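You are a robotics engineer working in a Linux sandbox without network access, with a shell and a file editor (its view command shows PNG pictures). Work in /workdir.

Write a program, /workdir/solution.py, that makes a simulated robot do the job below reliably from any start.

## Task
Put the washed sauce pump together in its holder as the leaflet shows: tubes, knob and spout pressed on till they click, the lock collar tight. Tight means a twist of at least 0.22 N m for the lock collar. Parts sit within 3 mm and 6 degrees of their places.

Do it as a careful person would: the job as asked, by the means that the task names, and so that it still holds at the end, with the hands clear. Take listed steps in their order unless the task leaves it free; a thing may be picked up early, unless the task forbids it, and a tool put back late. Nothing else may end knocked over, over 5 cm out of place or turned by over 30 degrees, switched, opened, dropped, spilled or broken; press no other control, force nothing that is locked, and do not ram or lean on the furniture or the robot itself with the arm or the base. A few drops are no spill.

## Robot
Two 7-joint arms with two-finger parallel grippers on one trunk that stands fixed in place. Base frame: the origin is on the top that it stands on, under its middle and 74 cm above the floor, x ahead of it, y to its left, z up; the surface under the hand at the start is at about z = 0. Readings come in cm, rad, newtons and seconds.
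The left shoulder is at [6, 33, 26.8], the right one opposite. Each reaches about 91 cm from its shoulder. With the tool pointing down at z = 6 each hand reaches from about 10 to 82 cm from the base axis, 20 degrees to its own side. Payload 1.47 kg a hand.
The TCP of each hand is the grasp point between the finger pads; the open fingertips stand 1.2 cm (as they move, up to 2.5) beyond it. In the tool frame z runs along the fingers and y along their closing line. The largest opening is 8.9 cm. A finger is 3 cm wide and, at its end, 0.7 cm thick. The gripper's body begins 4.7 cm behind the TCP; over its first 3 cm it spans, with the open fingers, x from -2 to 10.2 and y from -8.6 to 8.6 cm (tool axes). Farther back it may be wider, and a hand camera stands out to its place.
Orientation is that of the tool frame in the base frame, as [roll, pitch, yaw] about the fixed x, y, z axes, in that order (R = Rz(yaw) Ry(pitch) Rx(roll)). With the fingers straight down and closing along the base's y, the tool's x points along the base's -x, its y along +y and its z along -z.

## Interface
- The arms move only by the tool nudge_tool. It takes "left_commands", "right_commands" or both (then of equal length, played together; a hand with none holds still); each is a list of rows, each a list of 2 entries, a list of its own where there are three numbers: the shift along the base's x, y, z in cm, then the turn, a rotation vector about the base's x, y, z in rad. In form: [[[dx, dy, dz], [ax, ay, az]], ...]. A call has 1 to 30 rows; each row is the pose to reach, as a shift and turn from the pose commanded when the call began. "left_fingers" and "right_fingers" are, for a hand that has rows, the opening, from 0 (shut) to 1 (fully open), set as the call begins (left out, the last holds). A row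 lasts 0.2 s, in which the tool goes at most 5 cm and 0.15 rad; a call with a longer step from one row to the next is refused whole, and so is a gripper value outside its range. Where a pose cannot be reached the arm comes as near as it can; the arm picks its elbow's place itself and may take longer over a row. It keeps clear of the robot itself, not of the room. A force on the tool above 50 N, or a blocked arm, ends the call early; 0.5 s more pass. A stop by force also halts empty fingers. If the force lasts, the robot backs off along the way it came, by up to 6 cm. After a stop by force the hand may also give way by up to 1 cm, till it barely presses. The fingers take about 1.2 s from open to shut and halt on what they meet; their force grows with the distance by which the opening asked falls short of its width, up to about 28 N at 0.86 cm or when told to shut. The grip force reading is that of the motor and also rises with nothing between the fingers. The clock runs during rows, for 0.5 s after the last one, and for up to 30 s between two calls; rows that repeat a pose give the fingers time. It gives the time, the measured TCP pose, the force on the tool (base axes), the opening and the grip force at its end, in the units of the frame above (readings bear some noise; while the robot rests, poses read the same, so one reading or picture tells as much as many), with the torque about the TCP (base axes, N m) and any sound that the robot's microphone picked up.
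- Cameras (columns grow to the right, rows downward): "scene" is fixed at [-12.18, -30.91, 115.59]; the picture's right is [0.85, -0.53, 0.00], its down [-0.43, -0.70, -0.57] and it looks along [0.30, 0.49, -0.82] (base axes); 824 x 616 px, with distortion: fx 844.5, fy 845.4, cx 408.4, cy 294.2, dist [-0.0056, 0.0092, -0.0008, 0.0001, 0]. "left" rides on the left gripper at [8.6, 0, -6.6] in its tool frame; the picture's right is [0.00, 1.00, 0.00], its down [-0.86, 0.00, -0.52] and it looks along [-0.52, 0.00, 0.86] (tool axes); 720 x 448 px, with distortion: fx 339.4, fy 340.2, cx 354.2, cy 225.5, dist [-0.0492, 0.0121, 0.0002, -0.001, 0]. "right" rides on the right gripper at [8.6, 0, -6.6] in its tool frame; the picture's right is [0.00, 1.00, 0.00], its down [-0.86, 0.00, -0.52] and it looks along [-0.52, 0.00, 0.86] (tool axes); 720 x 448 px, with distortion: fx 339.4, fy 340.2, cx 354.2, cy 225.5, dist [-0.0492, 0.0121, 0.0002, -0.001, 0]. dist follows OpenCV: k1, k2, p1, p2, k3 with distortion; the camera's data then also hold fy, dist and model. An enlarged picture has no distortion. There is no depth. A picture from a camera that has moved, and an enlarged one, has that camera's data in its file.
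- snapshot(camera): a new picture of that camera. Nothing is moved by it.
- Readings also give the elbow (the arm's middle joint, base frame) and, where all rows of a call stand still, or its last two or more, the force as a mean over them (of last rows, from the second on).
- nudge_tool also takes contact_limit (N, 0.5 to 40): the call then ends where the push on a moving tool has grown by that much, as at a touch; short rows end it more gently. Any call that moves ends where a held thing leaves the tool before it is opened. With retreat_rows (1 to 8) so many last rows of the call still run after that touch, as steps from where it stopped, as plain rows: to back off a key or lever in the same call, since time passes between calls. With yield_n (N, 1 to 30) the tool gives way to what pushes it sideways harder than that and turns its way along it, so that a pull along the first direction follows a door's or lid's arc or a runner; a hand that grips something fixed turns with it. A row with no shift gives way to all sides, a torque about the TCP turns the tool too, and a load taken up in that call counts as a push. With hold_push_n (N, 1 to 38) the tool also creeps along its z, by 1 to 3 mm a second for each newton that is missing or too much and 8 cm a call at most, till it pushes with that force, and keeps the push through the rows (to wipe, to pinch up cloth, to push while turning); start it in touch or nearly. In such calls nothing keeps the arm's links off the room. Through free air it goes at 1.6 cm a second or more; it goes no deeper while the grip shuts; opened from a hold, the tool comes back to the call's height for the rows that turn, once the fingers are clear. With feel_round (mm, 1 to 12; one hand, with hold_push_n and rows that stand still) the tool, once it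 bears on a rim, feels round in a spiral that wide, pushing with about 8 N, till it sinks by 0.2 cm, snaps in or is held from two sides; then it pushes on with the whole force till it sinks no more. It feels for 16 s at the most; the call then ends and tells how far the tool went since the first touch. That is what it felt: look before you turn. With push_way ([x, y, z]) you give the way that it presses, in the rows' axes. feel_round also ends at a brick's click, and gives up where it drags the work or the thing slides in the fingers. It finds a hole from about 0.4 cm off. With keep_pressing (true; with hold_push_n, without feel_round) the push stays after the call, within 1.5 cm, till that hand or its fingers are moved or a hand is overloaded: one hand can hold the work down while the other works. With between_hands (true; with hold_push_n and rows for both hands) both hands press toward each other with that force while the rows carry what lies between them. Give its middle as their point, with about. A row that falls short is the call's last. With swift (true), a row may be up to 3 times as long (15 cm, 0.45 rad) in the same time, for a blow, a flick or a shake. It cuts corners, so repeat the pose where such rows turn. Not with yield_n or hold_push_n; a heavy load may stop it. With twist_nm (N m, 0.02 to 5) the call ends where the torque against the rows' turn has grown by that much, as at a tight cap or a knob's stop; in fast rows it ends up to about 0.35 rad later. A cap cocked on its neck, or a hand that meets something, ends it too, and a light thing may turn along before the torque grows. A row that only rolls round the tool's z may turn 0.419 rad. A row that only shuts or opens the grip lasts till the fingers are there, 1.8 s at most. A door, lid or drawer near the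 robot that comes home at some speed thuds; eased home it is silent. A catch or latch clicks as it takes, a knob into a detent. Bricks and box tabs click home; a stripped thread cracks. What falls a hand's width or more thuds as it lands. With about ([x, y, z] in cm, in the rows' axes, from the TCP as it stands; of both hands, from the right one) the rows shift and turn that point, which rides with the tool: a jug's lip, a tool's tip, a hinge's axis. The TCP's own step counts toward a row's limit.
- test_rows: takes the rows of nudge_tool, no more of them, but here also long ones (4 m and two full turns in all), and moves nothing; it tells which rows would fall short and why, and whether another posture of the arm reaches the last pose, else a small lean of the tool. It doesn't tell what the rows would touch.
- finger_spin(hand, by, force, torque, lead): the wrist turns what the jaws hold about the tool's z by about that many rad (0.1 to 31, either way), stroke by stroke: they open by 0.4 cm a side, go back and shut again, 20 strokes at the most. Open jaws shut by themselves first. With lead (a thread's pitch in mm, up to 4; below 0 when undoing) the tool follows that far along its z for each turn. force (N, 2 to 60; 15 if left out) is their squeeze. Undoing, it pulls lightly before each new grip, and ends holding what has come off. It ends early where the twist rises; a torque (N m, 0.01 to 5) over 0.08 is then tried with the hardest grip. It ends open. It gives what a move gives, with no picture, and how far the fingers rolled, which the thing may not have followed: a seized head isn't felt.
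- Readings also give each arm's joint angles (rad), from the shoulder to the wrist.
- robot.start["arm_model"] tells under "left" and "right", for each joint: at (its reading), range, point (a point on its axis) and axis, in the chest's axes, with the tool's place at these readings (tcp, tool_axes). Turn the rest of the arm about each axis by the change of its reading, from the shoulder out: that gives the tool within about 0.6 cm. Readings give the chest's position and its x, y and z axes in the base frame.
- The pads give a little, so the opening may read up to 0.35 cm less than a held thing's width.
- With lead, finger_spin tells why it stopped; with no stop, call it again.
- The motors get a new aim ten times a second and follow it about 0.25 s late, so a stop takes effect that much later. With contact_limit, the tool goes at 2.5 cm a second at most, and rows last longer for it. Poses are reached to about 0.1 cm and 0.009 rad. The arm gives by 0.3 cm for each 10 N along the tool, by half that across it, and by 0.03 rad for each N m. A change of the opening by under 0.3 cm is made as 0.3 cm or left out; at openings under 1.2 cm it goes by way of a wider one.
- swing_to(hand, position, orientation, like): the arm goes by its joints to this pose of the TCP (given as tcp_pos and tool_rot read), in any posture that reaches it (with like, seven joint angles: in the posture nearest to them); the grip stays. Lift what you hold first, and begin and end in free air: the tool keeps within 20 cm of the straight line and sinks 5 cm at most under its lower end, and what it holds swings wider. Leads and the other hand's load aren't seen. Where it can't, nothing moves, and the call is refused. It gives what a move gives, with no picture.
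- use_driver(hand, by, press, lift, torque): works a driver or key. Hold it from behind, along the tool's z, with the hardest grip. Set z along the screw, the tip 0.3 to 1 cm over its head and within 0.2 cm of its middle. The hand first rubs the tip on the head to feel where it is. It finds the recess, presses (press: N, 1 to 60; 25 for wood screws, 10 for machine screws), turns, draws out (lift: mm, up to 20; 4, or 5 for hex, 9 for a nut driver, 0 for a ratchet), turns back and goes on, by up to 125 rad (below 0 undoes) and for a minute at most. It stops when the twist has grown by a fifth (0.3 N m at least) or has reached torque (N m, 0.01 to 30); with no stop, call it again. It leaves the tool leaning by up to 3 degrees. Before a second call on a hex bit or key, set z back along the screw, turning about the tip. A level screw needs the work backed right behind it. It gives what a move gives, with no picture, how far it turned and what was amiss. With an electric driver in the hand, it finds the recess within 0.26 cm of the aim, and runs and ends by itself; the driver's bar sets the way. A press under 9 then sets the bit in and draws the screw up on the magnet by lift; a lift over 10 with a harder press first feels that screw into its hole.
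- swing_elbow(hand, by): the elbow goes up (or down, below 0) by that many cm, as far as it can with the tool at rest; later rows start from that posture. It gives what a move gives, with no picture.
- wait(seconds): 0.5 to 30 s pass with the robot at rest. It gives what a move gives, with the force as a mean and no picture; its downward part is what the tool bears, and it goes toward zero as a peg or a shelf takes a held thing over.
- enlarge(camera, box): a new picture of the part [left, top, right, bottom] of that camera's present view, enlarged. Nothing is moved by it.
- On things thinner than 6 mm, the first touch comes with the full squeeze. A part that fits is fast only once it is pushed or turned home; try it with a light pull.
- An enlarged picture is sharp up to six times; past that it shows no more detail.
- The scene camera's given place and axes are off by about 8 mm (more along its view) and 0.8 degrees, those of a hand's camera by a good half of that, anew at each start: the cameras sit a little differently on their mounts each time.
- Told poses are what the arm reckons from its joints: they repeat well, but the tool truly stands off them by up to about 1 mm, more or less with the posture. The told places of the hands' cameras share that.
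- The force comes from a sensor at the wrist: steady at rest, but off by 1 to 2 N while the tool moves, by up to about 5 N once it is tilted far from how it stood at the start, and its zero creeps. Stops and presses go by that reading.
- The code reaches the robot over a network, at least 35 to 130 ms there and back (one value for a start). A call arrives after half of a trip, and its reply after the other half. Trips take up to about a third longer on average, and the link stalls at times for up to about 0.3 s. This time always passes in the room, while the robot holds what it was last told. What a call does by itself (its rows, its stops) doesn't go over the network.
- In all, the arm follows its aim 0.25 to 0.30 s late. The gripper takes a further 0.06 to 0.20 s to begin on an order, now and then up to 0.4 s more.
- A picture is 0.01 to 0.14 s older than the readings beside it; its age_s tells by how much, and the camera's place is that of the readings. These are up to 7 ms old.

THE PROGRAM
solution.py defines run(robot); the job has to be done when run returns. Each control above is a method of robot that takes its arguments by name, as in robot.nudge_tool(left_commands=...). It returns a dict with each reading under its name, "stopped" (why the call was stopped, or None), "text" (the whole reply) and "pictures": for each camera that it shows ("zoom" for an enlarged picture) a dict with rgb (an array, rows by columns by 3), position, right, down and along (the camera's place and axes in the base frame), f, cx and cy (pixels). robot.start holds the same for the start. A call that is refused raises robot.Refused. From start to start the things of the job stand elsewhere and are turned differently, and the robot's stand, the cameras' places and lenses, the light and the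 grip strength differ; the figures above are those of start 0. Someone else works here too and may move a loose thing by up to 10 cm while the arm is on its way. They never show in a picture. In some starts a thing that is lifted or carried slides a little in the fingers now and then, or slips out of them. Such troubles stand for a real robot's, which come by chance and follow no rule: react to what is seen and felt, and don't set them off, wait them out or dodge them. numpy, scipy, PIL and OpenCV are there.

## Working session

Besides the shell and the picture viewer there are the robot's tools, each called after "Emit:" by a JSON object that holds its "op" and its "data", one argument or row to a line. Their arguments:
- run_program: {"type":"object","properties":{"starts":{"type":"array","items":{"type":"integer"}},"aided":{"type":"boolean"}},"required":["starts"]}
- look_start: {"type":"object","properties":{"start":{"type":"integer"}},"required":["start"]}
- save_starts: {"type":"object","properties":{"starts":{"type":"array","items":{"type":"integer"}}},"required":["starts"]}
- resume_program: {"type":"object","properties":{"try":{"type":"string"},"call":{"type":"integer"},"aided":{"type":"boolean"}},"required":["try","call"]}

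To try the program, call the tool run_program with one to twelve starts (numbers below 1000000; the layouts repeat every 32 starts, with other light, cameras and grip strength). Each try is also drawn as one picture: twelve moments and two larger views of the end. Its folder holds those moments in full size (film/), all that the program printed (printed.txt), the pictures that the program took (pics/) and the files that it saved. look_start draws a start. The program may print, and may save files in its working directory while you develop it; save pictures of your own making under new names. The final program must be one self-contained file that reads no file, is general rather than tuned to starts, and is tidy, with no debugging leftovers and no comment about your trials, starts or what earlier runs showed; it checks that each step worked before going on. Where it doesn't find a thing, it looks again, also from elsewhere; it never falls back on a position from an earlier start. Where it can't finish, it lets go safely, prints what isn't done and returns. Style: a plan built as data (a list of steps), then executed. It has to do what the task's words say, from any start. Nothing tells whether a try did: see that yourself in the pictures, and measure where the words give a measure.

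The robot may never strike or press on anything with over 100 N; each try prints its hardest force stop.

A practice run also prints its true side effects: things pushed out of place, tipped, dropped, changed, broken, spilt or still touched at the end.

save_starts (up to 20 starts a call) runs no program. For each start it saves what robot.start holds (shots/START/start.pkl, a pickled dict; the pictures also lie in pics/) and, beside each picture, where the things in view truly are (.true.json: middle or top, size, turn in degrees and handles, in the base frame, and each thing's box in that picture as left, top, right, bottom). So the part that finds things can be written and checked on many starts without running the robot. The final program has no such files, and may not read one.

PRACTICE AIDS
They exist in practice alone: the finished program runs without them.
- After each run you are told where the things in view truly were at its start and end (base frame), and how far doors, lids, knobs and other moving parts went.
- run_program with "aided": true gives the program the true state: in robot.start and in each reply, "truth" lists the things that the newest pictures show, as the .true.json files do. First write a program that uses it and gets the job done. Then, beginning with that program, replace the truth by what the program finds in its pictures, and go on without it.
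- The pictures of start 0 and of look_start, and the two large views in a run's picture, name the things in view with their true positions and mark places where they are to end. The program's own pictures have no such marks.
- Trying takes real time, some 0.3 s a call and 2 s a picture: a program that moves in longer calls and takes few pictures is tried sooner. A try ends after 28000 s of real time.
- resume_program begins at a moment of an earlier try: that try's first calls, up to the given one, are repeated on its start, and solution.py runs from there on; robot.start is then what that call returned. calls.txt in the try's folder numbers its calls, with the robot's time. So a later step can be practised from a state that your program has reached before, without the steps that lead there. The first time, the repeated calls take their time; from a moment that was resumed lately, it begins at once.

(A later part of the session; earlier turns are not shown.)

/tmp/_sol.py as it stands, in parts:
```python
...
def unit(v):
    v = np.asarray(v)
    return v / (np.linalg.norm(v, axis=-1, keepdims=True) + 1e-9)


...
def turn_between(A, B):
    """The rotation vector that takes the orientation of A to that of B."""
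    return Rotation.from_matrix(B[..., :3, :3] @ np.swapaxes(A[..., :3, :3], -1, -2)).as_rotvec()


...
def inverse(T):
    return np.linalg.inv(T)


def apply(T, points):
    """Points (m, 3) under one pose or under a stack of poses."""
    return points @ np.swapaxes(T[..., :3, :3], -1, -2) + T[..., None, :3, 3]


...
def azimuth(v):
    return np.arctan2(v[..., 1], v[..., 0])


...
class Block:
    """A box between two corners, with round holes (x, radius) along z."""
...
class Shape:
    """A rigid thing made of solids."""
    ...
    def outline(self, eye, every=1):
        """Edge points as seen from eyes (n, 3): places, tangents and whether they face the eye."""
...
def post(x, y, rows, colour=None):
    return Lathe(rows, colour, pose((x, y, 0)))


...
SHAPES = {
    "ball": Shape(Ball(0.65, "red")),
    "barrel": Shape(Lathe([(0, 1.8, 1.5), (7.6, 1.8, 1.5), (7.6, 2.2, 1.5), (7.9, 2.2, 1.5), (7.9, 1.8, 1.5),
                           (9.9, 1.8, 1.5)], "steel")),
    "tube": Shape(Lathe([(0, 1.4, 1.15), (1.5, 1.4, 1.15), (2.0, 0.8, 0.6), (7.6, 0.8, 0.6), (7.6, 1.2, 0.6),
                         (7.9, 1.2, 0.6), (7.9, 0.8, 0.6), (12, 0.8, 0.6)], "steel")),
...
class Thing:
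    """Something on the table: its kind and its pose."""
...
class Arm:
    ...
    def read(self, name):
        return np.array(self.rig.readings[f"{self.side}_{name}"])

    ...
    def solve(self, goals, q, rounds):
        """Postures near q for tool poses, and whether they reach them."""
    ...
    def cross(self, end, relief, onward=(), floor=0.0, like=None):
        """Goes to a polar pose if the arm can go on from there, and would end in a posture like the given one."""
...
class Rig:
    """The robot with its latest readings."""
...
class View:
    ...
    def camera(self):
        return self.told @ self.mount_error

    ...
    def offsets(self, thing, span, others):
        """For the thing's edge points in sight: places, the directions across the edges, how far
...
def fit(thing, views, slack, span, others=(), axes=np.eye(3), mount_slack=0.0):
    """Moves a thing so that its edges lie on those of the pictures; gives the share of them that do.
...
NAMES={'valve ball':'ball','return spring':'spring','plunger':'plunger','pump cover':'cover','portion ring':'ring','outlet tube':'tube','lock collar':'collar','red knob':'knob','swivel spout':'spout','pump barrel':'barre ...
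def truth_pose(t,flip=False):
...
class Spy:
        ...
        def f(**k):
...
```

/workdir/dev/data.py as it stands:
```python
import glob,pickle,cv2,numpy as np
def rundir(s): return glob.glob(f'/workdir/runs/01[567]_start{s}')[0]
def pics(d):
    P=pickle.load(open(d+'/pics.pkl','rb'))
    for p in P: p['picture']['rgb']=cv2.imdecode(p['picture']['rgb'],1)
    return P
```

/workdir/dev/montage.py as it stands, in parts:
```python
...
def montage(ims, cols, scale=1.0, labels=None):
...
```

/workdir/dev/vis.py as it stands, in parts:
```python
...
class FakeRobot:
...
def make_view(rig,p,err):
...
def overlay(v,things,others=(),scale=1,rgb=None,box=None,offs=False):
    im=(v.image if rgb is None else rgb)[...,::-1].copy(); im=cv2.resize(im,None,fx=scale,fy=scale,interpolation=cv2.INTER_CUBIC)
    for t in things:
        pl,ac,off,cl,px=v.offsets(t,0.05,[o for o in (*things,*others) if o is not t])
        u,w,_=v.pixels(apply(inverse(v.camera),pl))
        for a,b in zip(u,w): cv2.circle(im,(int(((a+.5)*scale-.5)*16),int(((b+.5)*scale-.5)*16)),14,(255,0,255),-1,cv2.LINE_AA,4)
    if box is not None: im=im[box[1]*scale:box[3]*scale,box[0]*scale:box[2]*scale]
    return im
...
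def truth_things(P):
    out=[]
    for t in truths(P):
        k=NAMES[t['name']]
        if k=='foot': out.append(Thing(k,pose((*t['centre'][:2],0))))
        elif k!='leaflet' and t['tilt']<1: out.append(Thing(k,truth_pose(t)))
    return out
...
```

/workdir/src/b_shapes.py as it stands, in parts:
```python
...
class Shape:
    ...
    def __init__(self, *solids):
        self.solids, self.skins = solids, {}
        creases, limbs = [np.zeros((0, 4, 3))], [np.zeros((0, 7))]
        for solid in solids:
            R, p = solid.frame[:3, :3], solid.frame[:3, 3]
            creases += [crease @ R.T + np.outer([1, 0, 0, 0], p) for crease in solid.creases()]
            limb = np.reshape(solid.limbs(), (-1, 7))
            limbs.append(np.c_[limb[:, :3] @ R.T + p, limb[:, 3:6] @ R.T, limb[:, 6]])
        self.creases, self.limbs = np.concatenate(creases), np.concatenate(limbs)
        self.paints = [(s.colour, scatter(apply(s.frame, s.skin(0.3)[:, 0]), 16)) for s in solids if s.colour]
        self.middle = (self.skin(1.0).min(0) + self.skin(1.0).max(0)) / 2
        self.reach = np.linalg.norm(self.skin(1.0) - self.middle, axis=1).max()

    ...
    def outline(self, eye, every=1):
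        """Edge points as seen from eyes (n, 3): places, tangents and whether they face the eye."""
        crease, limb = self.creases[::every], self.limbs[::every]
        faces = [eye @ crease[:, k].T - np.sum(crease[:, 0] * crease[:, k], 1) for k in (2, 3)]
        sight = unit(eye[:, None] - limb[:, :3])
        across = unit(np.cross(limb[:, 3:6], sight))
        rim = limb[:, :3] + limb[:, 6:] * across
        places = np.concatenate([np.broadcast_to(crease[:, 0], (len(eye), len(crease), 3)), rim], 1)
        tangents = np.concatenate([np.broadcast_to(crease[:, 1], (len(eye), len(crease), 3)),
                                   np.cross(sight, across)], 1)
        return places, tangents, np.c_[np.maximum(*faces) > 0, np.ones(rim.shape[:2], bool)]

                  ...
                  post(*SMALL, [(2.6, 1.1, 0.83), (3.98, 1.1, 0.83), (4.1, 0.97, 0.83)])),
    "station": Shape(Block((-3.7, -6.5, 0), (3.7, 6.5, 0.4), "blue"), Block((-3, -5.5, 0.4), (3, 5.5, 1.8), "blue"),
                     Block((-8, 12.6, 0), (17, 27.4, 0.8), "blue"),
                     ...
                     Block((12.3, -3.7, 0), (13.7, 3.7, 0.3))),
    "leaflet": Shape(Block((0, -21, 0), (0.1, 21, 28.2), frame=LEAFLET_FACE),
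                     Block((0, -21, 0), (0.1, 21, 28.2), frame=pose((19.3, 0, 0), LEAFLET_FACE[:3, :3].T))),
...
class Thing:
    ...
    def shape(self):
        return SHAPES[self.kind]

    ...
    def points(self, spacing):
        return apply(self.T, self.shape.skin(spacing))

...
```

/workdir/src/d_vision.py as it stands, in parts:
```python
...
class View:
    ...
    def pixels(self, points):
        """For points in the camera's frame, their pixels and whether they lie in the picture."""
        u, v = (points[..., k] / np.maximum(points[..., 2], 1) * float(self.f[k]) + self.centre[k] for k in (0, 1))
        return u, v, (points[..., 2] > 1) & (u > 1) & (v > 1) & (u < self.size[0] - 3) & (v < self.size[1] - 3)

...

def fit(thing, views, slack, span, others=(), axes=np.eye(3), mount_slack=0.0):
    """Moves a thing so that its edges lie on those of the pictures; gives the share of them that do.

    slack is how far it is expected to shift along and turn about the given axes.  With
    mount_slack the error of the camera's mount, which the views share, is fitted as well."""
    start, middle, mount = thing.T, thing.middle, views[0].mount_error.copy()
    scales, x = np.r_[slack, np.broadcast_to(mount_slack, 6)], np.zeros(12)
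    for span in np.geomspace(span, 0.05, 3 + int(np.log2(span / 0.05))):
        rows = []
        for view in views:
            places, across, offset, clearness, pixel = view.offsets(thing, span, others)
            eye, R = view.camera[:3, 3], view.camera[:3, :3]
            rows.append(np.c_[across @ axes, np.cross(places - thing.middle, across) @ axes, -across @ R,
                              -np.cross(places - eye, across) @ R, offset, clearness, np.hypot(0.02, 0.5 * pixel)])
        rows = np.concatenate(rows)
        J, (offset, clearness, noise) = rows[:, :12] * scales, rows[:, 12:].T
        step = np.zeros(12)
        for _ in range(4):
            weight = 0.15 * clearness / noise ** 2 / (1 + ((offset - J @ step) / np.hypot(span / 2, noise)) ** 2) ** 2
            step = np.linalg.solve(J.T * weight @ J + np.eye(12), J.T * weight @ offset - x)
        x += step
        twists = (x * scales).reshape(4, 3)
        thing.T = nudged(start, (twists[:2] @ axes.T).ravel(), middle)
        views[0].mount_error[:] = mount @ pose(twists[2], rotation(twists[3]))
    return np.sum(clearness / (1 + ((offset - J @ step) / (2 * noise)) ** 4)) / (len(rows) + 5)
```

View /tmp/m.png

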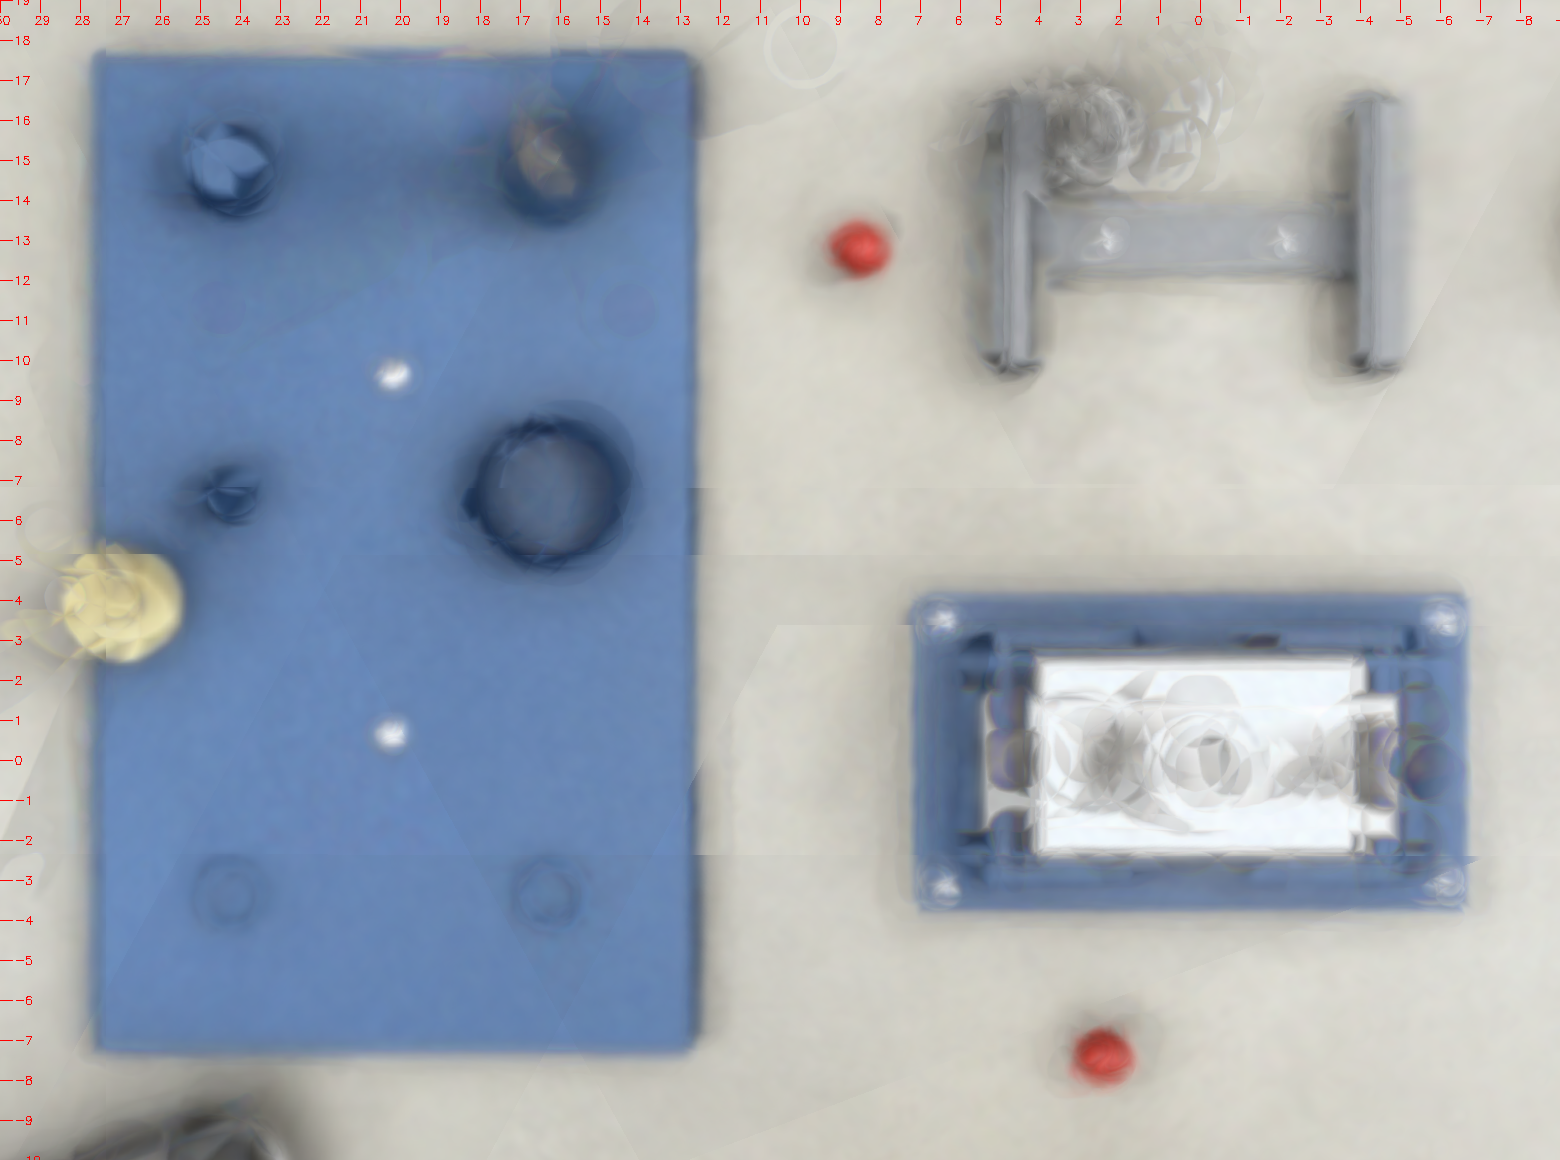

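```bash
cd /workdir; cat > dev/dims.py <<'E'
exec(open('/workdir/dev/vis.py').read())
def fit_dims(make,par,cases,spans,sig=0.3,fixed=()):
    """cases: dict(thing,views,slack,mount,others,axes)"""
    names=[n for n in par if n not in fixed]; p0=dict(par)
    for span in spans:
        sh=make(**par); SHAPES['X']=sh; alt=[make(**{**par,n:par[n]+1e-4}) for n in names]
        H=np.eye(len(names))/sig**2; g=np.array([(p0[n]-par[n])/sig**2 for n in names]); qs=[]
        for c in cases:
            t=c['thing']; t.kind='X'; t.T=c.setdefault('T0',t.T).copy() if c.get('reset') else t.T
            ax=c.get('axes',np.eye(3))
            qs.append(fit(t,c['views'],c['slack'],max(span,c.get('span',0)),c.get('others',()),ax,mount_slack=c.get('mount',0.)))
            rows=[]
            for v in c['views']:
                pl,ac,off,cl,px=v.offsets(t,span,c.get('others',()))
                if not len(pl): continue
                eye=v.camera[:3,3]; e=apply(inverse(t.T),eye[None]); base=sh.outline(e)[0][0]
                idx=cKDTree(apply(t.T,base)).query(pl)[1]; D=[]
                for a in alt:
                    o=a.outline(e)[0][0]
                    d=(o[idx]-base[idx]) if len(o)==len(base) else o[cKDTree(o).query(base[idx])[1]]-base[idx]
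                    d=d/1e-4; d[np.abs(d).max(1)>20]=0
                    D.append(np.sum((d@t.T[:3,:3].T)*ac,1))
                R=v.camera[:3,:3]
                rows.append(np.c_[np.array(D).T,ac@ax,np.cross(pl-t.middle,ac)@ax,-ac@R,-np.cross(pl-eye,ac)@R,off,cl,np.hypot(.02,.5*px)])
            if not rows: continue
            rows=np.concatenate(rows); n=len(names); off,cl,no=rows[:,-3:].T
            w=0.15*cl/no**2/(1+(off/np.hypot(span/2,no))**2)**2
            A=rows[:,:n]; B=rows[:,n:n+12]*np.r_[c['slack'],np.broadcast_to(c.get('mount',0.),6)]
            BB=np.linalg.inv(B.T*w@B+np.eye(12)); AB=A.T*w@B
            H+=A.T*w@A-AB@BB@AB.T; g+=A.T*w@off-AB@BB@(B.T*w@off)*(not c.get('reset'))
        d=np.linalg.solve(H,g)
        for n,x in zip(names,d): par[n]+=x
    sd=np.sqrt(np.diag(np.linalg.inv(H)))
    print('q',np.round(qs,2)); print(', '.join(f'{n}={par[n]:.3f}'+(f'(±{s:.2f})' if s>0.015 else '') for n,s in zip(names,sd)))
    return par
E
cat > /tmp/t1.py <<'E'
exec(open('/workdir/dev/dims.py').read())
def make(hx,hy,hz,wx,wy,wz,r0,r1,s0,s1,rz,cx,cy,co,ci,cz,p1x,p1y,p1r,p1z,p2x,p2y,p2r,p2z,a0,a1,b0,b1,az,c0,c1,bz,fx,fy,fz):
    return Shape(Block((-hx,-hy,0),(hx,hy,hz),"blue"),Block((-wx,-wy,hz),(wx,wy,wz),"blue"),Block((r0,s0,0),(r1,s1,rz),"blue"),
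      post(cx,cy,[(rz,co,ci),(cz,co,ci)]),post(p1x,p1y,[(rz,p1r,0),(p1z,p1r,0)]),post(p2x,p2y,[(rz,p2r,0),(p2z,p2r,0)]),
      Block((a0,b0,0),(a1,b1,az)),Block((a0,-b1,0),(a1,-b0,az)),Block((c0,-b0,0),(c1,b0,bz)),Block((-fx,-fy,0.4),(fx,fy,fz)),*SHAPES['foot'].solids[1:])
par=dict(hx=4,hy=7,hz=.4,wx=3.05,wy=5.55,wz=1.8,r0=-7.5,r1=17.5,s0=12.5,s1=27.5,rz=.8,cx=6.5,cy=16,co=1.9,ci=1.55,cz=2,p1x=14.5,p1y=24,p1r=1.1,p1z=2.3,p2x=6.5,p2y=24,p2r=.65,p2z=2.3,a0=9.8,a1=16.2,b0=4,b1=5,az=1.2,c0=12,c1=14,bz=.3,fx=2.5,fy=5,fz=2.6)
cases=[]
for s in (128,140,142,150,156,158):
    d=rundir(s); P=pics(d); rig=Rig(FakeRobot(d)); err=np.eye(4); V=[make_view(rig,p,err) for p in P[1:]]
    for v in V: v.edges=v.colours=None
    th=truth_things(P); f=[t for t in th if t.kind=='foot'][0]
    cases.append(dict(thing=Thing('X',f.T.copy()),views=V,slack=[1,1,0,0,0,.05],mount=[.4,.4,.8]+[.01]*3,others=[t for t in th if t is not f],span=0.3))
SHAPES['X']=make(**par)
for c in cases: fit(c['thing'],c['views'],c['slack'],1.2,c['others'],mount_slack=c['mount'])
fit_dims(make,par,cases,[.3,.25,.2,.15,.1,.1,.07,.07])
for c in cases: e=c['views'][0].mount_error; print(c['thing'].T[:3,3],np.degrees(azimuth(c['thing'].T[:3,0])).round(2),e[:3,3],np.degrees(turn_between(np.eye(4),e)))
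c=cases[3]; cv2.imwrite('/tmp/m.png',overlay(c['views'][6],[c['thing']],c['others'],scale=4,box=(50,50,450,290)))
E
time python /tmp/t1.py
```

```text
q [0.79 0.79 0.72 0.82 0.78 0.75]
hx=4.036, hy=7.056, hz=0.186, wx=3.036, wy=5.527, wz=1.616, r0=-7.507, r1=17.516, s0=12.530, s1=27.523, rz=0.648, cx=6.499, cy=16.008, co=1.908, ci=1.553, cz=2.084, p1x=14.487, p1y=23.997, p1r=1.097, p1z=2.163(±0.02), p2x=6.498, p2y=23.975, p2r=0.637, p2z=2.158(±0.03), a0=9.599, a1=16.395, b0=4.029, b1=4.983, az=1.137, c0=12.117, c1=13.880, bz=0.066, fx=2.353, fy=4.890, fz=2.347
[30.14 31.67  0.  ] 0.02 [0.29 0.23 1.21] [-0.13 -0.35 -0.16]
[29.82  1.41  0.  ] -0.03 [-0.08 -0.1   0.23] [-0.35 -0.11  0.24]
[30.23 31.42  0.  ] -0.18 [ 0.07  0.55 -0.96] [-0.01  0.18  1.14]
[24.98  6.34  0.  ] -0.01 [0.1  0.4  0.28] [-0.15 -0.44 -0.04]
[30.04  1.49  0.  ] -0.07 [ 0.31  0.34 -0.04] [-0.05 -0.29  0.03]
[30.08  1.45  0.  ] 0.05 [ 0.3  -0.02 -0.77] [-0.13 -0.3   0.07]
real	1m9.886s
user	1m14.068s
sys	0m0.205s
```

View /tmp/m.png

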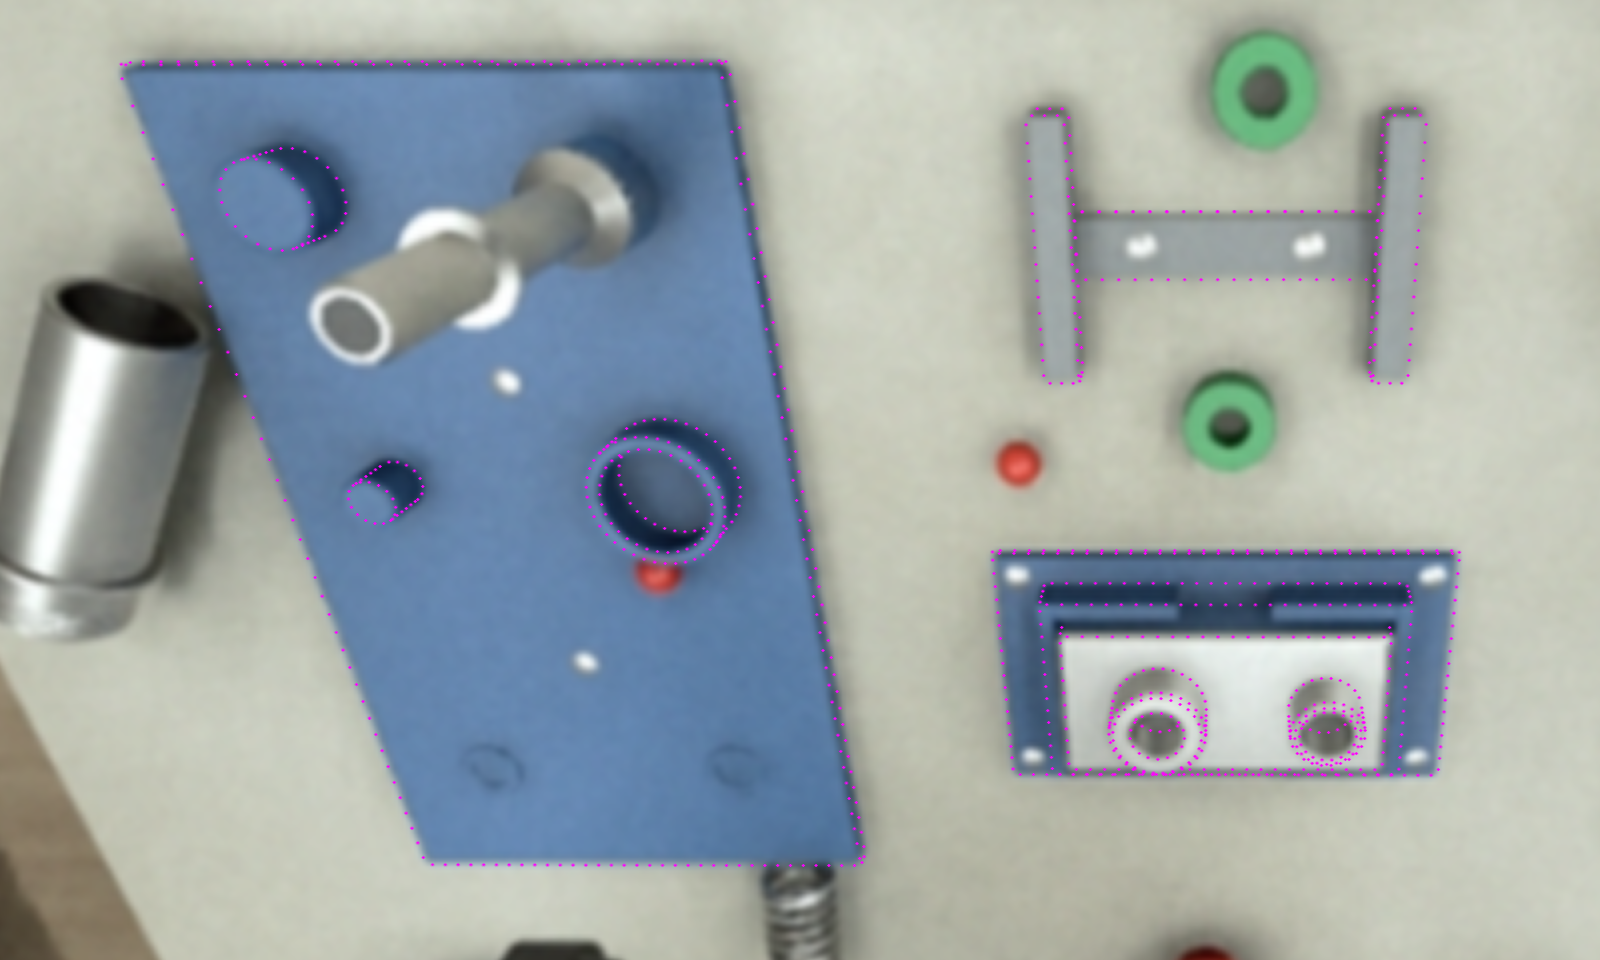

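```bash
cd /workdir; python - <<'E'
s=open('src/b_shapes.py').read()
old=s[s.index('    "station": Shape('):s.index('    "leaflet": Shape(')]
new='''    "station": Shape(Block((-4.05, -7.05, 0), (4.05, 7.05, 0.4), "blue"),
                     Block((-3.05, -5.55, 0.4), (3.05, 5.55, 1.8), "blue"),
                     Block((-7.5, 12.5, 0), (17.5, 27.5, 0.8), "blue"),
                     post(6.5, 16, [(0.8, 1.9, 1.55), (2.3, 1.9, 1.55)]), post(6.5, 24, [(0.8, 0.65, 0), (2.3, 0.65, 0)]),
                     post(14.5, 16, [(0.8, 1.1, 0), (2.3, 1.1, 0)]), post(14.5, 24, [(0.8, 1.1, 0), (2.3, 1.1, 0)]),
                     Block((9.6, 4, 0), (16.4, 5, 1.3)), Block((9.6, -5, 0), (16.4, -4, 1.3)),
                     Block((12.1, -4, 0), (13.9, 4, 0.25))),
'''
open('src/b_shapes.py','w').write(s.replace(old,new))
E
cat > /tmp/t1.py <<'E'
exec(open('/workdir/dev/vis.py').read())
for d in ('012_start0','013_start32','013_start64','013_start96','014_start64'):
    P=pics('runs/'+d); print(d,[(i,p['tag']) for i,p in enumerate(P) if p['tag'][:4] not in('surv','stat')])
P=pics('runs/013_start64')+pics('runs/014_start64')
L=[p for p in P if p['tag'].startswith('over')]
cv2.imwrite('/tmp/m.png',montage([p['picture']['rgb'][...,::-1] for p in L],3,0.8,[p['tag'] for p in L]))
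E
python /tmp/t1.py
```

```text
012_start0 [(12, 'look ball 1'), (13, 'look ball 1'), (14, 'look barrel'), (15, 'look barrel'), (16, 'look ring 1'), (17, 'look ring 1'), (18, 'look ball 1'), (19, 'held ball 1'), (20, 'over ball 1'), (21, 'done ball 1'), (23, 'look ball 2'), (24, 'held ball 2'), (25, 'over ball 2'), (26, 'done ball 2'), (28, 'look barrel'), (29, 'held barrel'), (30, 'over barrel'), (31, 'done barrel'), (33, 'look tube'), (34, 'held tube')]
013_start32 [(12, 'look ball 1'), (13, 'look ball 1'), (14, 'look barrel')]
013_start64 [(12, 'look ball 1'), (13, 'look ball 1'), (14, 'look barrel'), (15, 'look barrel'), (16, 'look ring 1'), (17, 'look ring 1'), (18, 'look ball 1'), (19, 'held ball 1'), (20, 'over ball 1'), (21, 'done ball 1'), (23, 'look ball 2'), (24, 'held ball 2'), (25, 'over ball 2'), (26, 'done ball 2'), (28, 'look barrel'), (29, 'held barrel'), (30, 'over barrel'), (31, 'done barrel'), (33, 'look tube'), (34, 'held tube'), (35, 'over tube'), (36, 'done tube'), (38, 'look spring'), (39, 'held spring'), (40, 'over spring'), (41, 'done spring'), (43, 'look plunger'), (44, 'held plunger'), (45, 'over plunger'), (46, 'done plunger'), (48, 'look cover')]
013_start96 [(12, 'look ball 1'), (13, 'look ball 1'), (14, 'look barrel'), (15, 'look barrel'), (16, 'look ring 1')]
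014_start64 [(0, 'look knob'), (1, 'look knob'), (2, 'look cover'), (3, 'held cover'), (4, 'over cover'), (5, 'done cover'), (7, 'look collar'), (8, 'held collar'), (9, 'over collar'), (22, 'screwed'), (23, 'done collar'), (25, 'look ring 1'), (26, 'held ring 1'), (27, 'over ring 1'), (28, 'done ring 1'), (30, 'look ring 2'), (31, 'held ring 2'), (32, 'over ring 2'), (33, 'done ring 2'), (35, 'look knob'), (36, 'held knob'), (37, 'over knob'), (39, 'done knob'), (41, 'look spout'), (42, 'held spout'), (43, 'over spout'), (44, 'done spout')]
```

View /tmp/m.png

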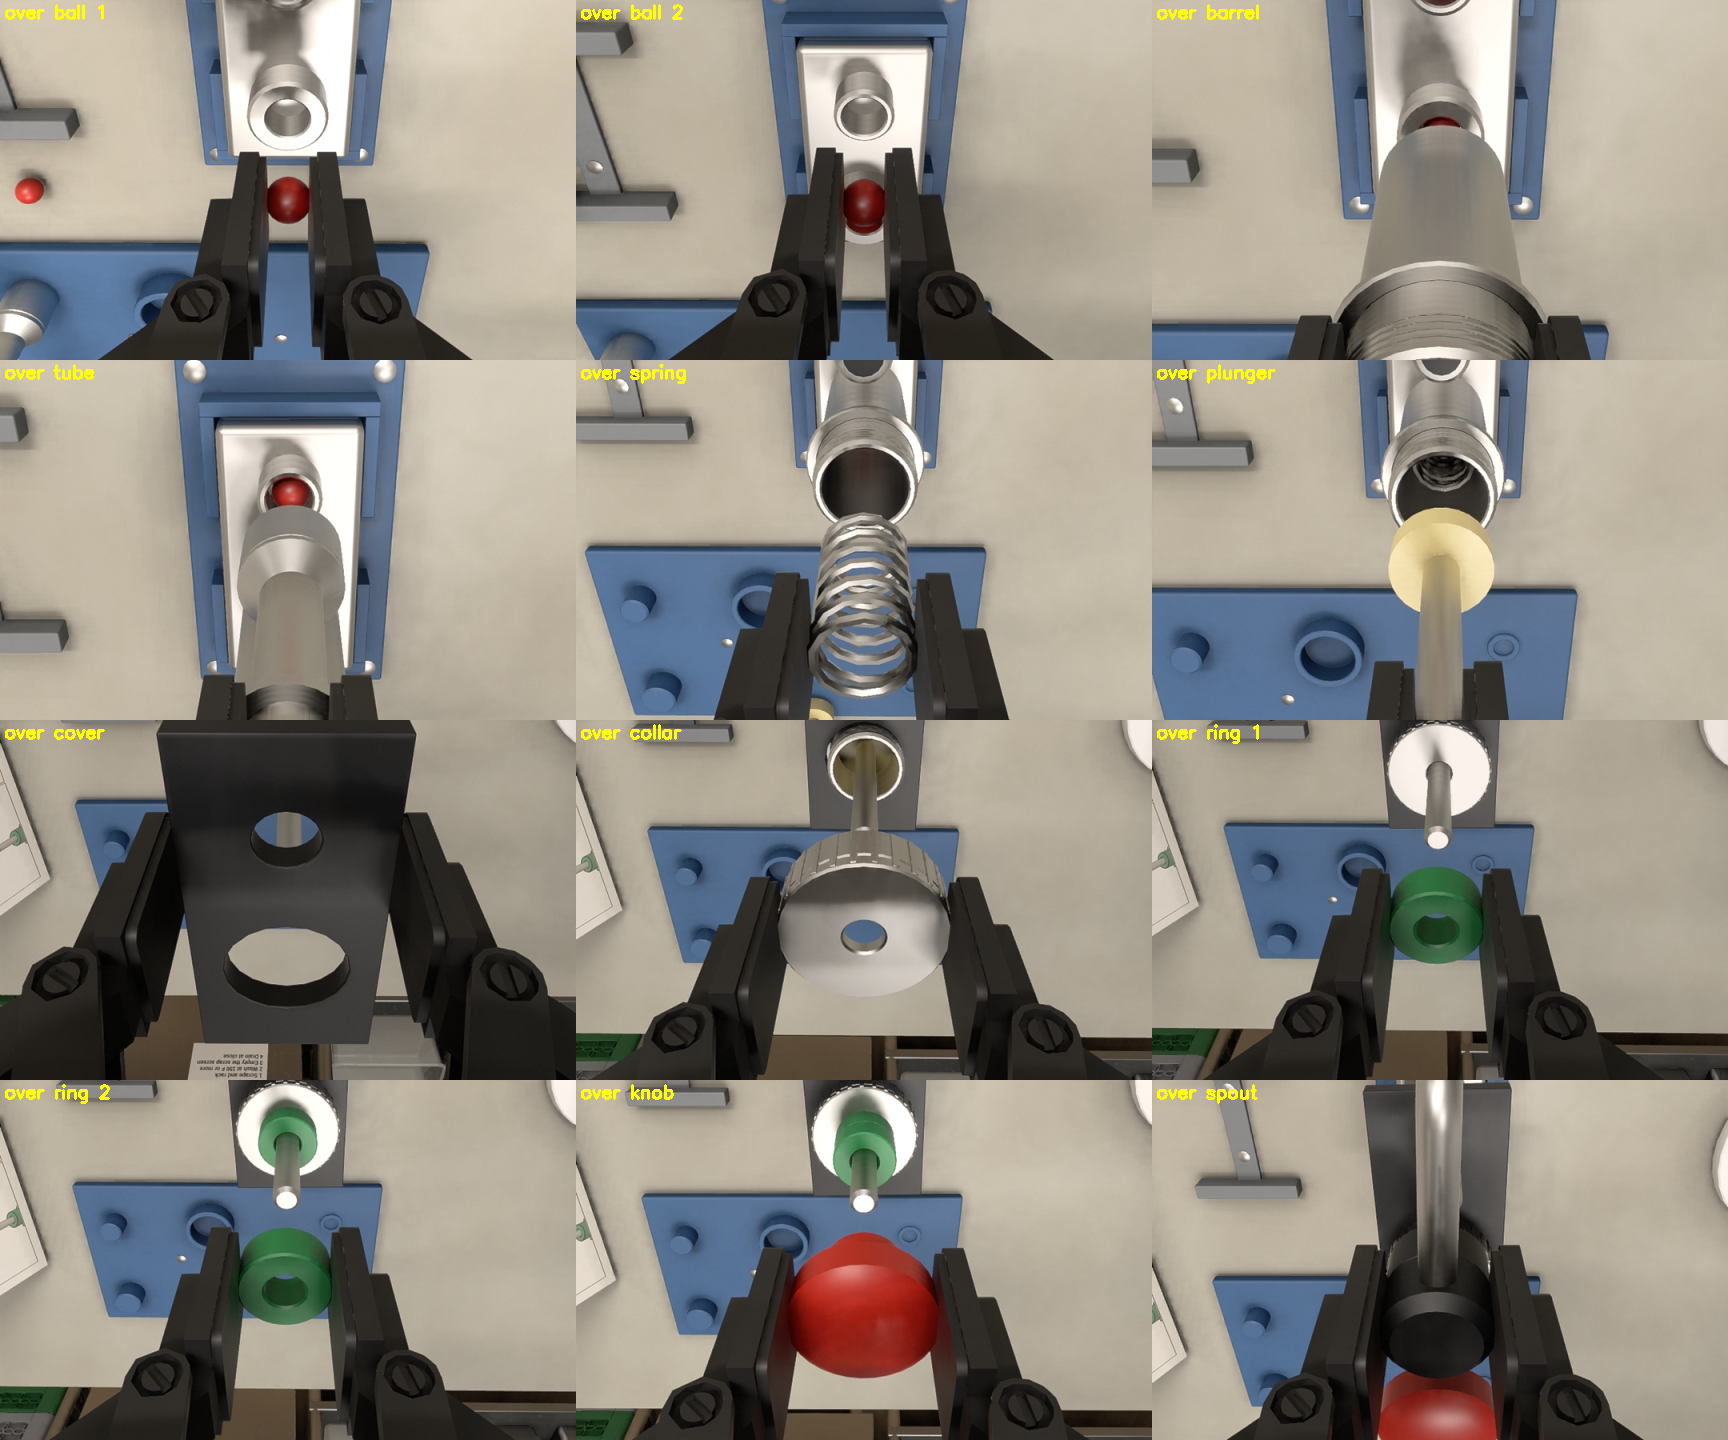

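```bash
cd /workdir; python - <<'E'
s=open('src/b_shapes.py').read()
old=s[s.index("        sight = unit(eye[:, None] - limb[:, :3])"):s.index("        places = np.concatenate([np.broadcast_to(crease[:, 0]")]
new='''        sight = eye[:, None] - limb[:, :3]
        across = np.cross(limb[:, 3:6], sight)
        apart = np.sqrt(np.sum(across ** 2, 2, keepdims=True)) + 1e-6
        across, sight = across / apart, unit(sight)
        rim = limb[:, :3] + limb[:, 6:] * across * (1 + np.minimum(0.5 * (limb[:, 6:] / apart) ** 2, 0.03))
'''
s=s.replace(old,new)
s=s.replace("self.creases, self.limbs = np.concatenate(creases), np.concatenate(limbs)","self.creases, self.limbs = (np.concatenate(found).astype(np.float32) for found in (creases, limbs))")
open('src/b_shapes.py','w').write(s)
s=open('src/d_vision.py').read()
s=s.replace("def fit(thing, views, slack, span, others=(), axes=np.eye(3), mount_slack=0.0):","def fit(thing, views, slack, span, others=(), axes=np.eye(3), pivot=None, mount_slack=0.0):")
s=s.replace("start, middle, mount = thing.T, thing.middle, views[0].mount_error.copy()","start, mount = thing.T, views[0].mount_error.copy()\n    pivot = thing.middle if pivot is None else pivot")
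s=s.replace("np.cross(places - thing.middle, across) @ axes","np.cross(places - pivot, across) @ axes").replace(".ravel(), middle)",".ravel(), pivot)")
open('src/d_vision.py','w').write(s)
E
sed -i 's/; t.T=c.setdefault/; t.T=c.setdefault/' dev/dims.py
sed -i 's/self.creases, self.limbs = (np.concatenate(found).astype(np.float32)/self.creases, self.limbs = (np.concatenate(found).astype(np.float32)/' src/b_shapes.py
sed -i 's/par\[n\]+1e-4/par[n]+2e-3/; s/d=d\/1e-4/d=d\/2e-3/' dev/dims.py
cat >> dev/vis.py <<'E'
SHAPES['bench']=Shape(*SHAPES['station'].solids,*SHAPES['foot'].solids)
def closeups():
    out=[]
    for ds in (['012_start0'],['013_start32'],['013_start96'],['013_start64','014_start64']):
        P=sum((pics('/workdir/runs/'+d) for d in ds),[]); rig=Rig(FakeRobot('/nonexistent')); err=np.eye(4)
        V=[make_view(rig,p,err) for p in P[:12]]; th=truth_things(P[:12]); f=[t for t in th if t.kind=='foot'][0]
        b=Thing('bench',f.T.copy()); q=fit(b,V,[1,1,0,0,0,.05],1.2,[t for t in th if t is not f],mount_slack=[.4,.4,.8]+[.01]*3)
        print(ds,round(q,2),b.T[:3,3],err[:3,3],np.degrees(turn_between(np.eye(4),err)))
        for p in P[12:]:
            if p['tag'].startswith('state'): continue
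            v=make_view(rig,p,err); v.edges=v.colours=None; out.append(dict(view=v,tag=p['tag'],truth=p['truth'],load=p.get('load'),tool=rig.left.tool,bench=b,run=ds[0]))
    return out
E
cat > /tmp/t1.py <<'E'
exec(open('/workdir/dev/dims.py').read())
C=closeups(); ims=[]
for c in C:
    if c['run']=='013_start64' and c['tag'].startswith('look') and not any(c['tag'].split()[1]==x[1] for x in ims):
        k=c['tag'].split()[1]; v=c['view']; ts=[t for t in c['truth'] if NAMES.get(t['name'])==k]
        t=min((Thing(k,truth_pose(t)) for t in ts),key=lambda t:np.linalg.norm((t.middle-c['tool'][:3,3])[:2]))
        m=t.middle; q=fit(t,[v],[.3,.3,.02,.01,.01,.05],0.3); print(k,round(q,2),t.middle-m)
        u,w,_=v.pixels(apply(inverse(v.camera),t.points(0.5))); x0,y0=max(0,int(u.min())-15),max(0,int(w.min())-15); x1,y1=int(u.max())+15,int(w.max())+15
        im=overlay(v,[t],scale=3,box=(x0,y0,x1,y1)); f=420/max(im.shape[:2]); ims.append((cv2.resize(im,None,fx=f,fy=f,interpolation=cv2.INTER_AREA),k))
cv2.imwrite('/tmp/m.png',montage([i for i,k in ims],4,1.0))
E
python /tmp/t1.py
```

```text
['012_start0'] 0.7 [29.8  31.52  0.  ] [-0.62 -0.18  0.13] [0.8  0.02 0.04]
['013_start32'] 0.71 [29.89 31.41  0.  ] [-0.17 -0.1   0.11] [-0.64 -0.11 -0.14]
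['013_start96'] 0.72 [29.98 31.43  0.  ] [ 0.07  0.07 -0.55] [0.08 0.1  0.36]
['013_start64', '014_start64'] 0.71 [29.93 31.47  0.  ] [ 0.18  0.34 -1.15] [-0.04 -0.41  0.18]
ball 0.8 [ 0.02  0.02 -0.  ]
barrel 0.41 [-0.16  0.23  0.  ]
ring 0.72 [-0.16  0.06 -0.  ]
tube 0.56 [-0.06  0.05  0.  ]
spring 0.6 [ 0.01  0.06 -0.  ]
plunger 0.84 [-0.06  0.02  0.  ]
cover 0.92 [-0.09  0.14  0.  ]
knob 0.81 [-0.1   0.06  0.01]
collar 0.74 [-0.02  0.03 -0.  ]
spout 0.63 [0.05 0.06 0.  ]
```

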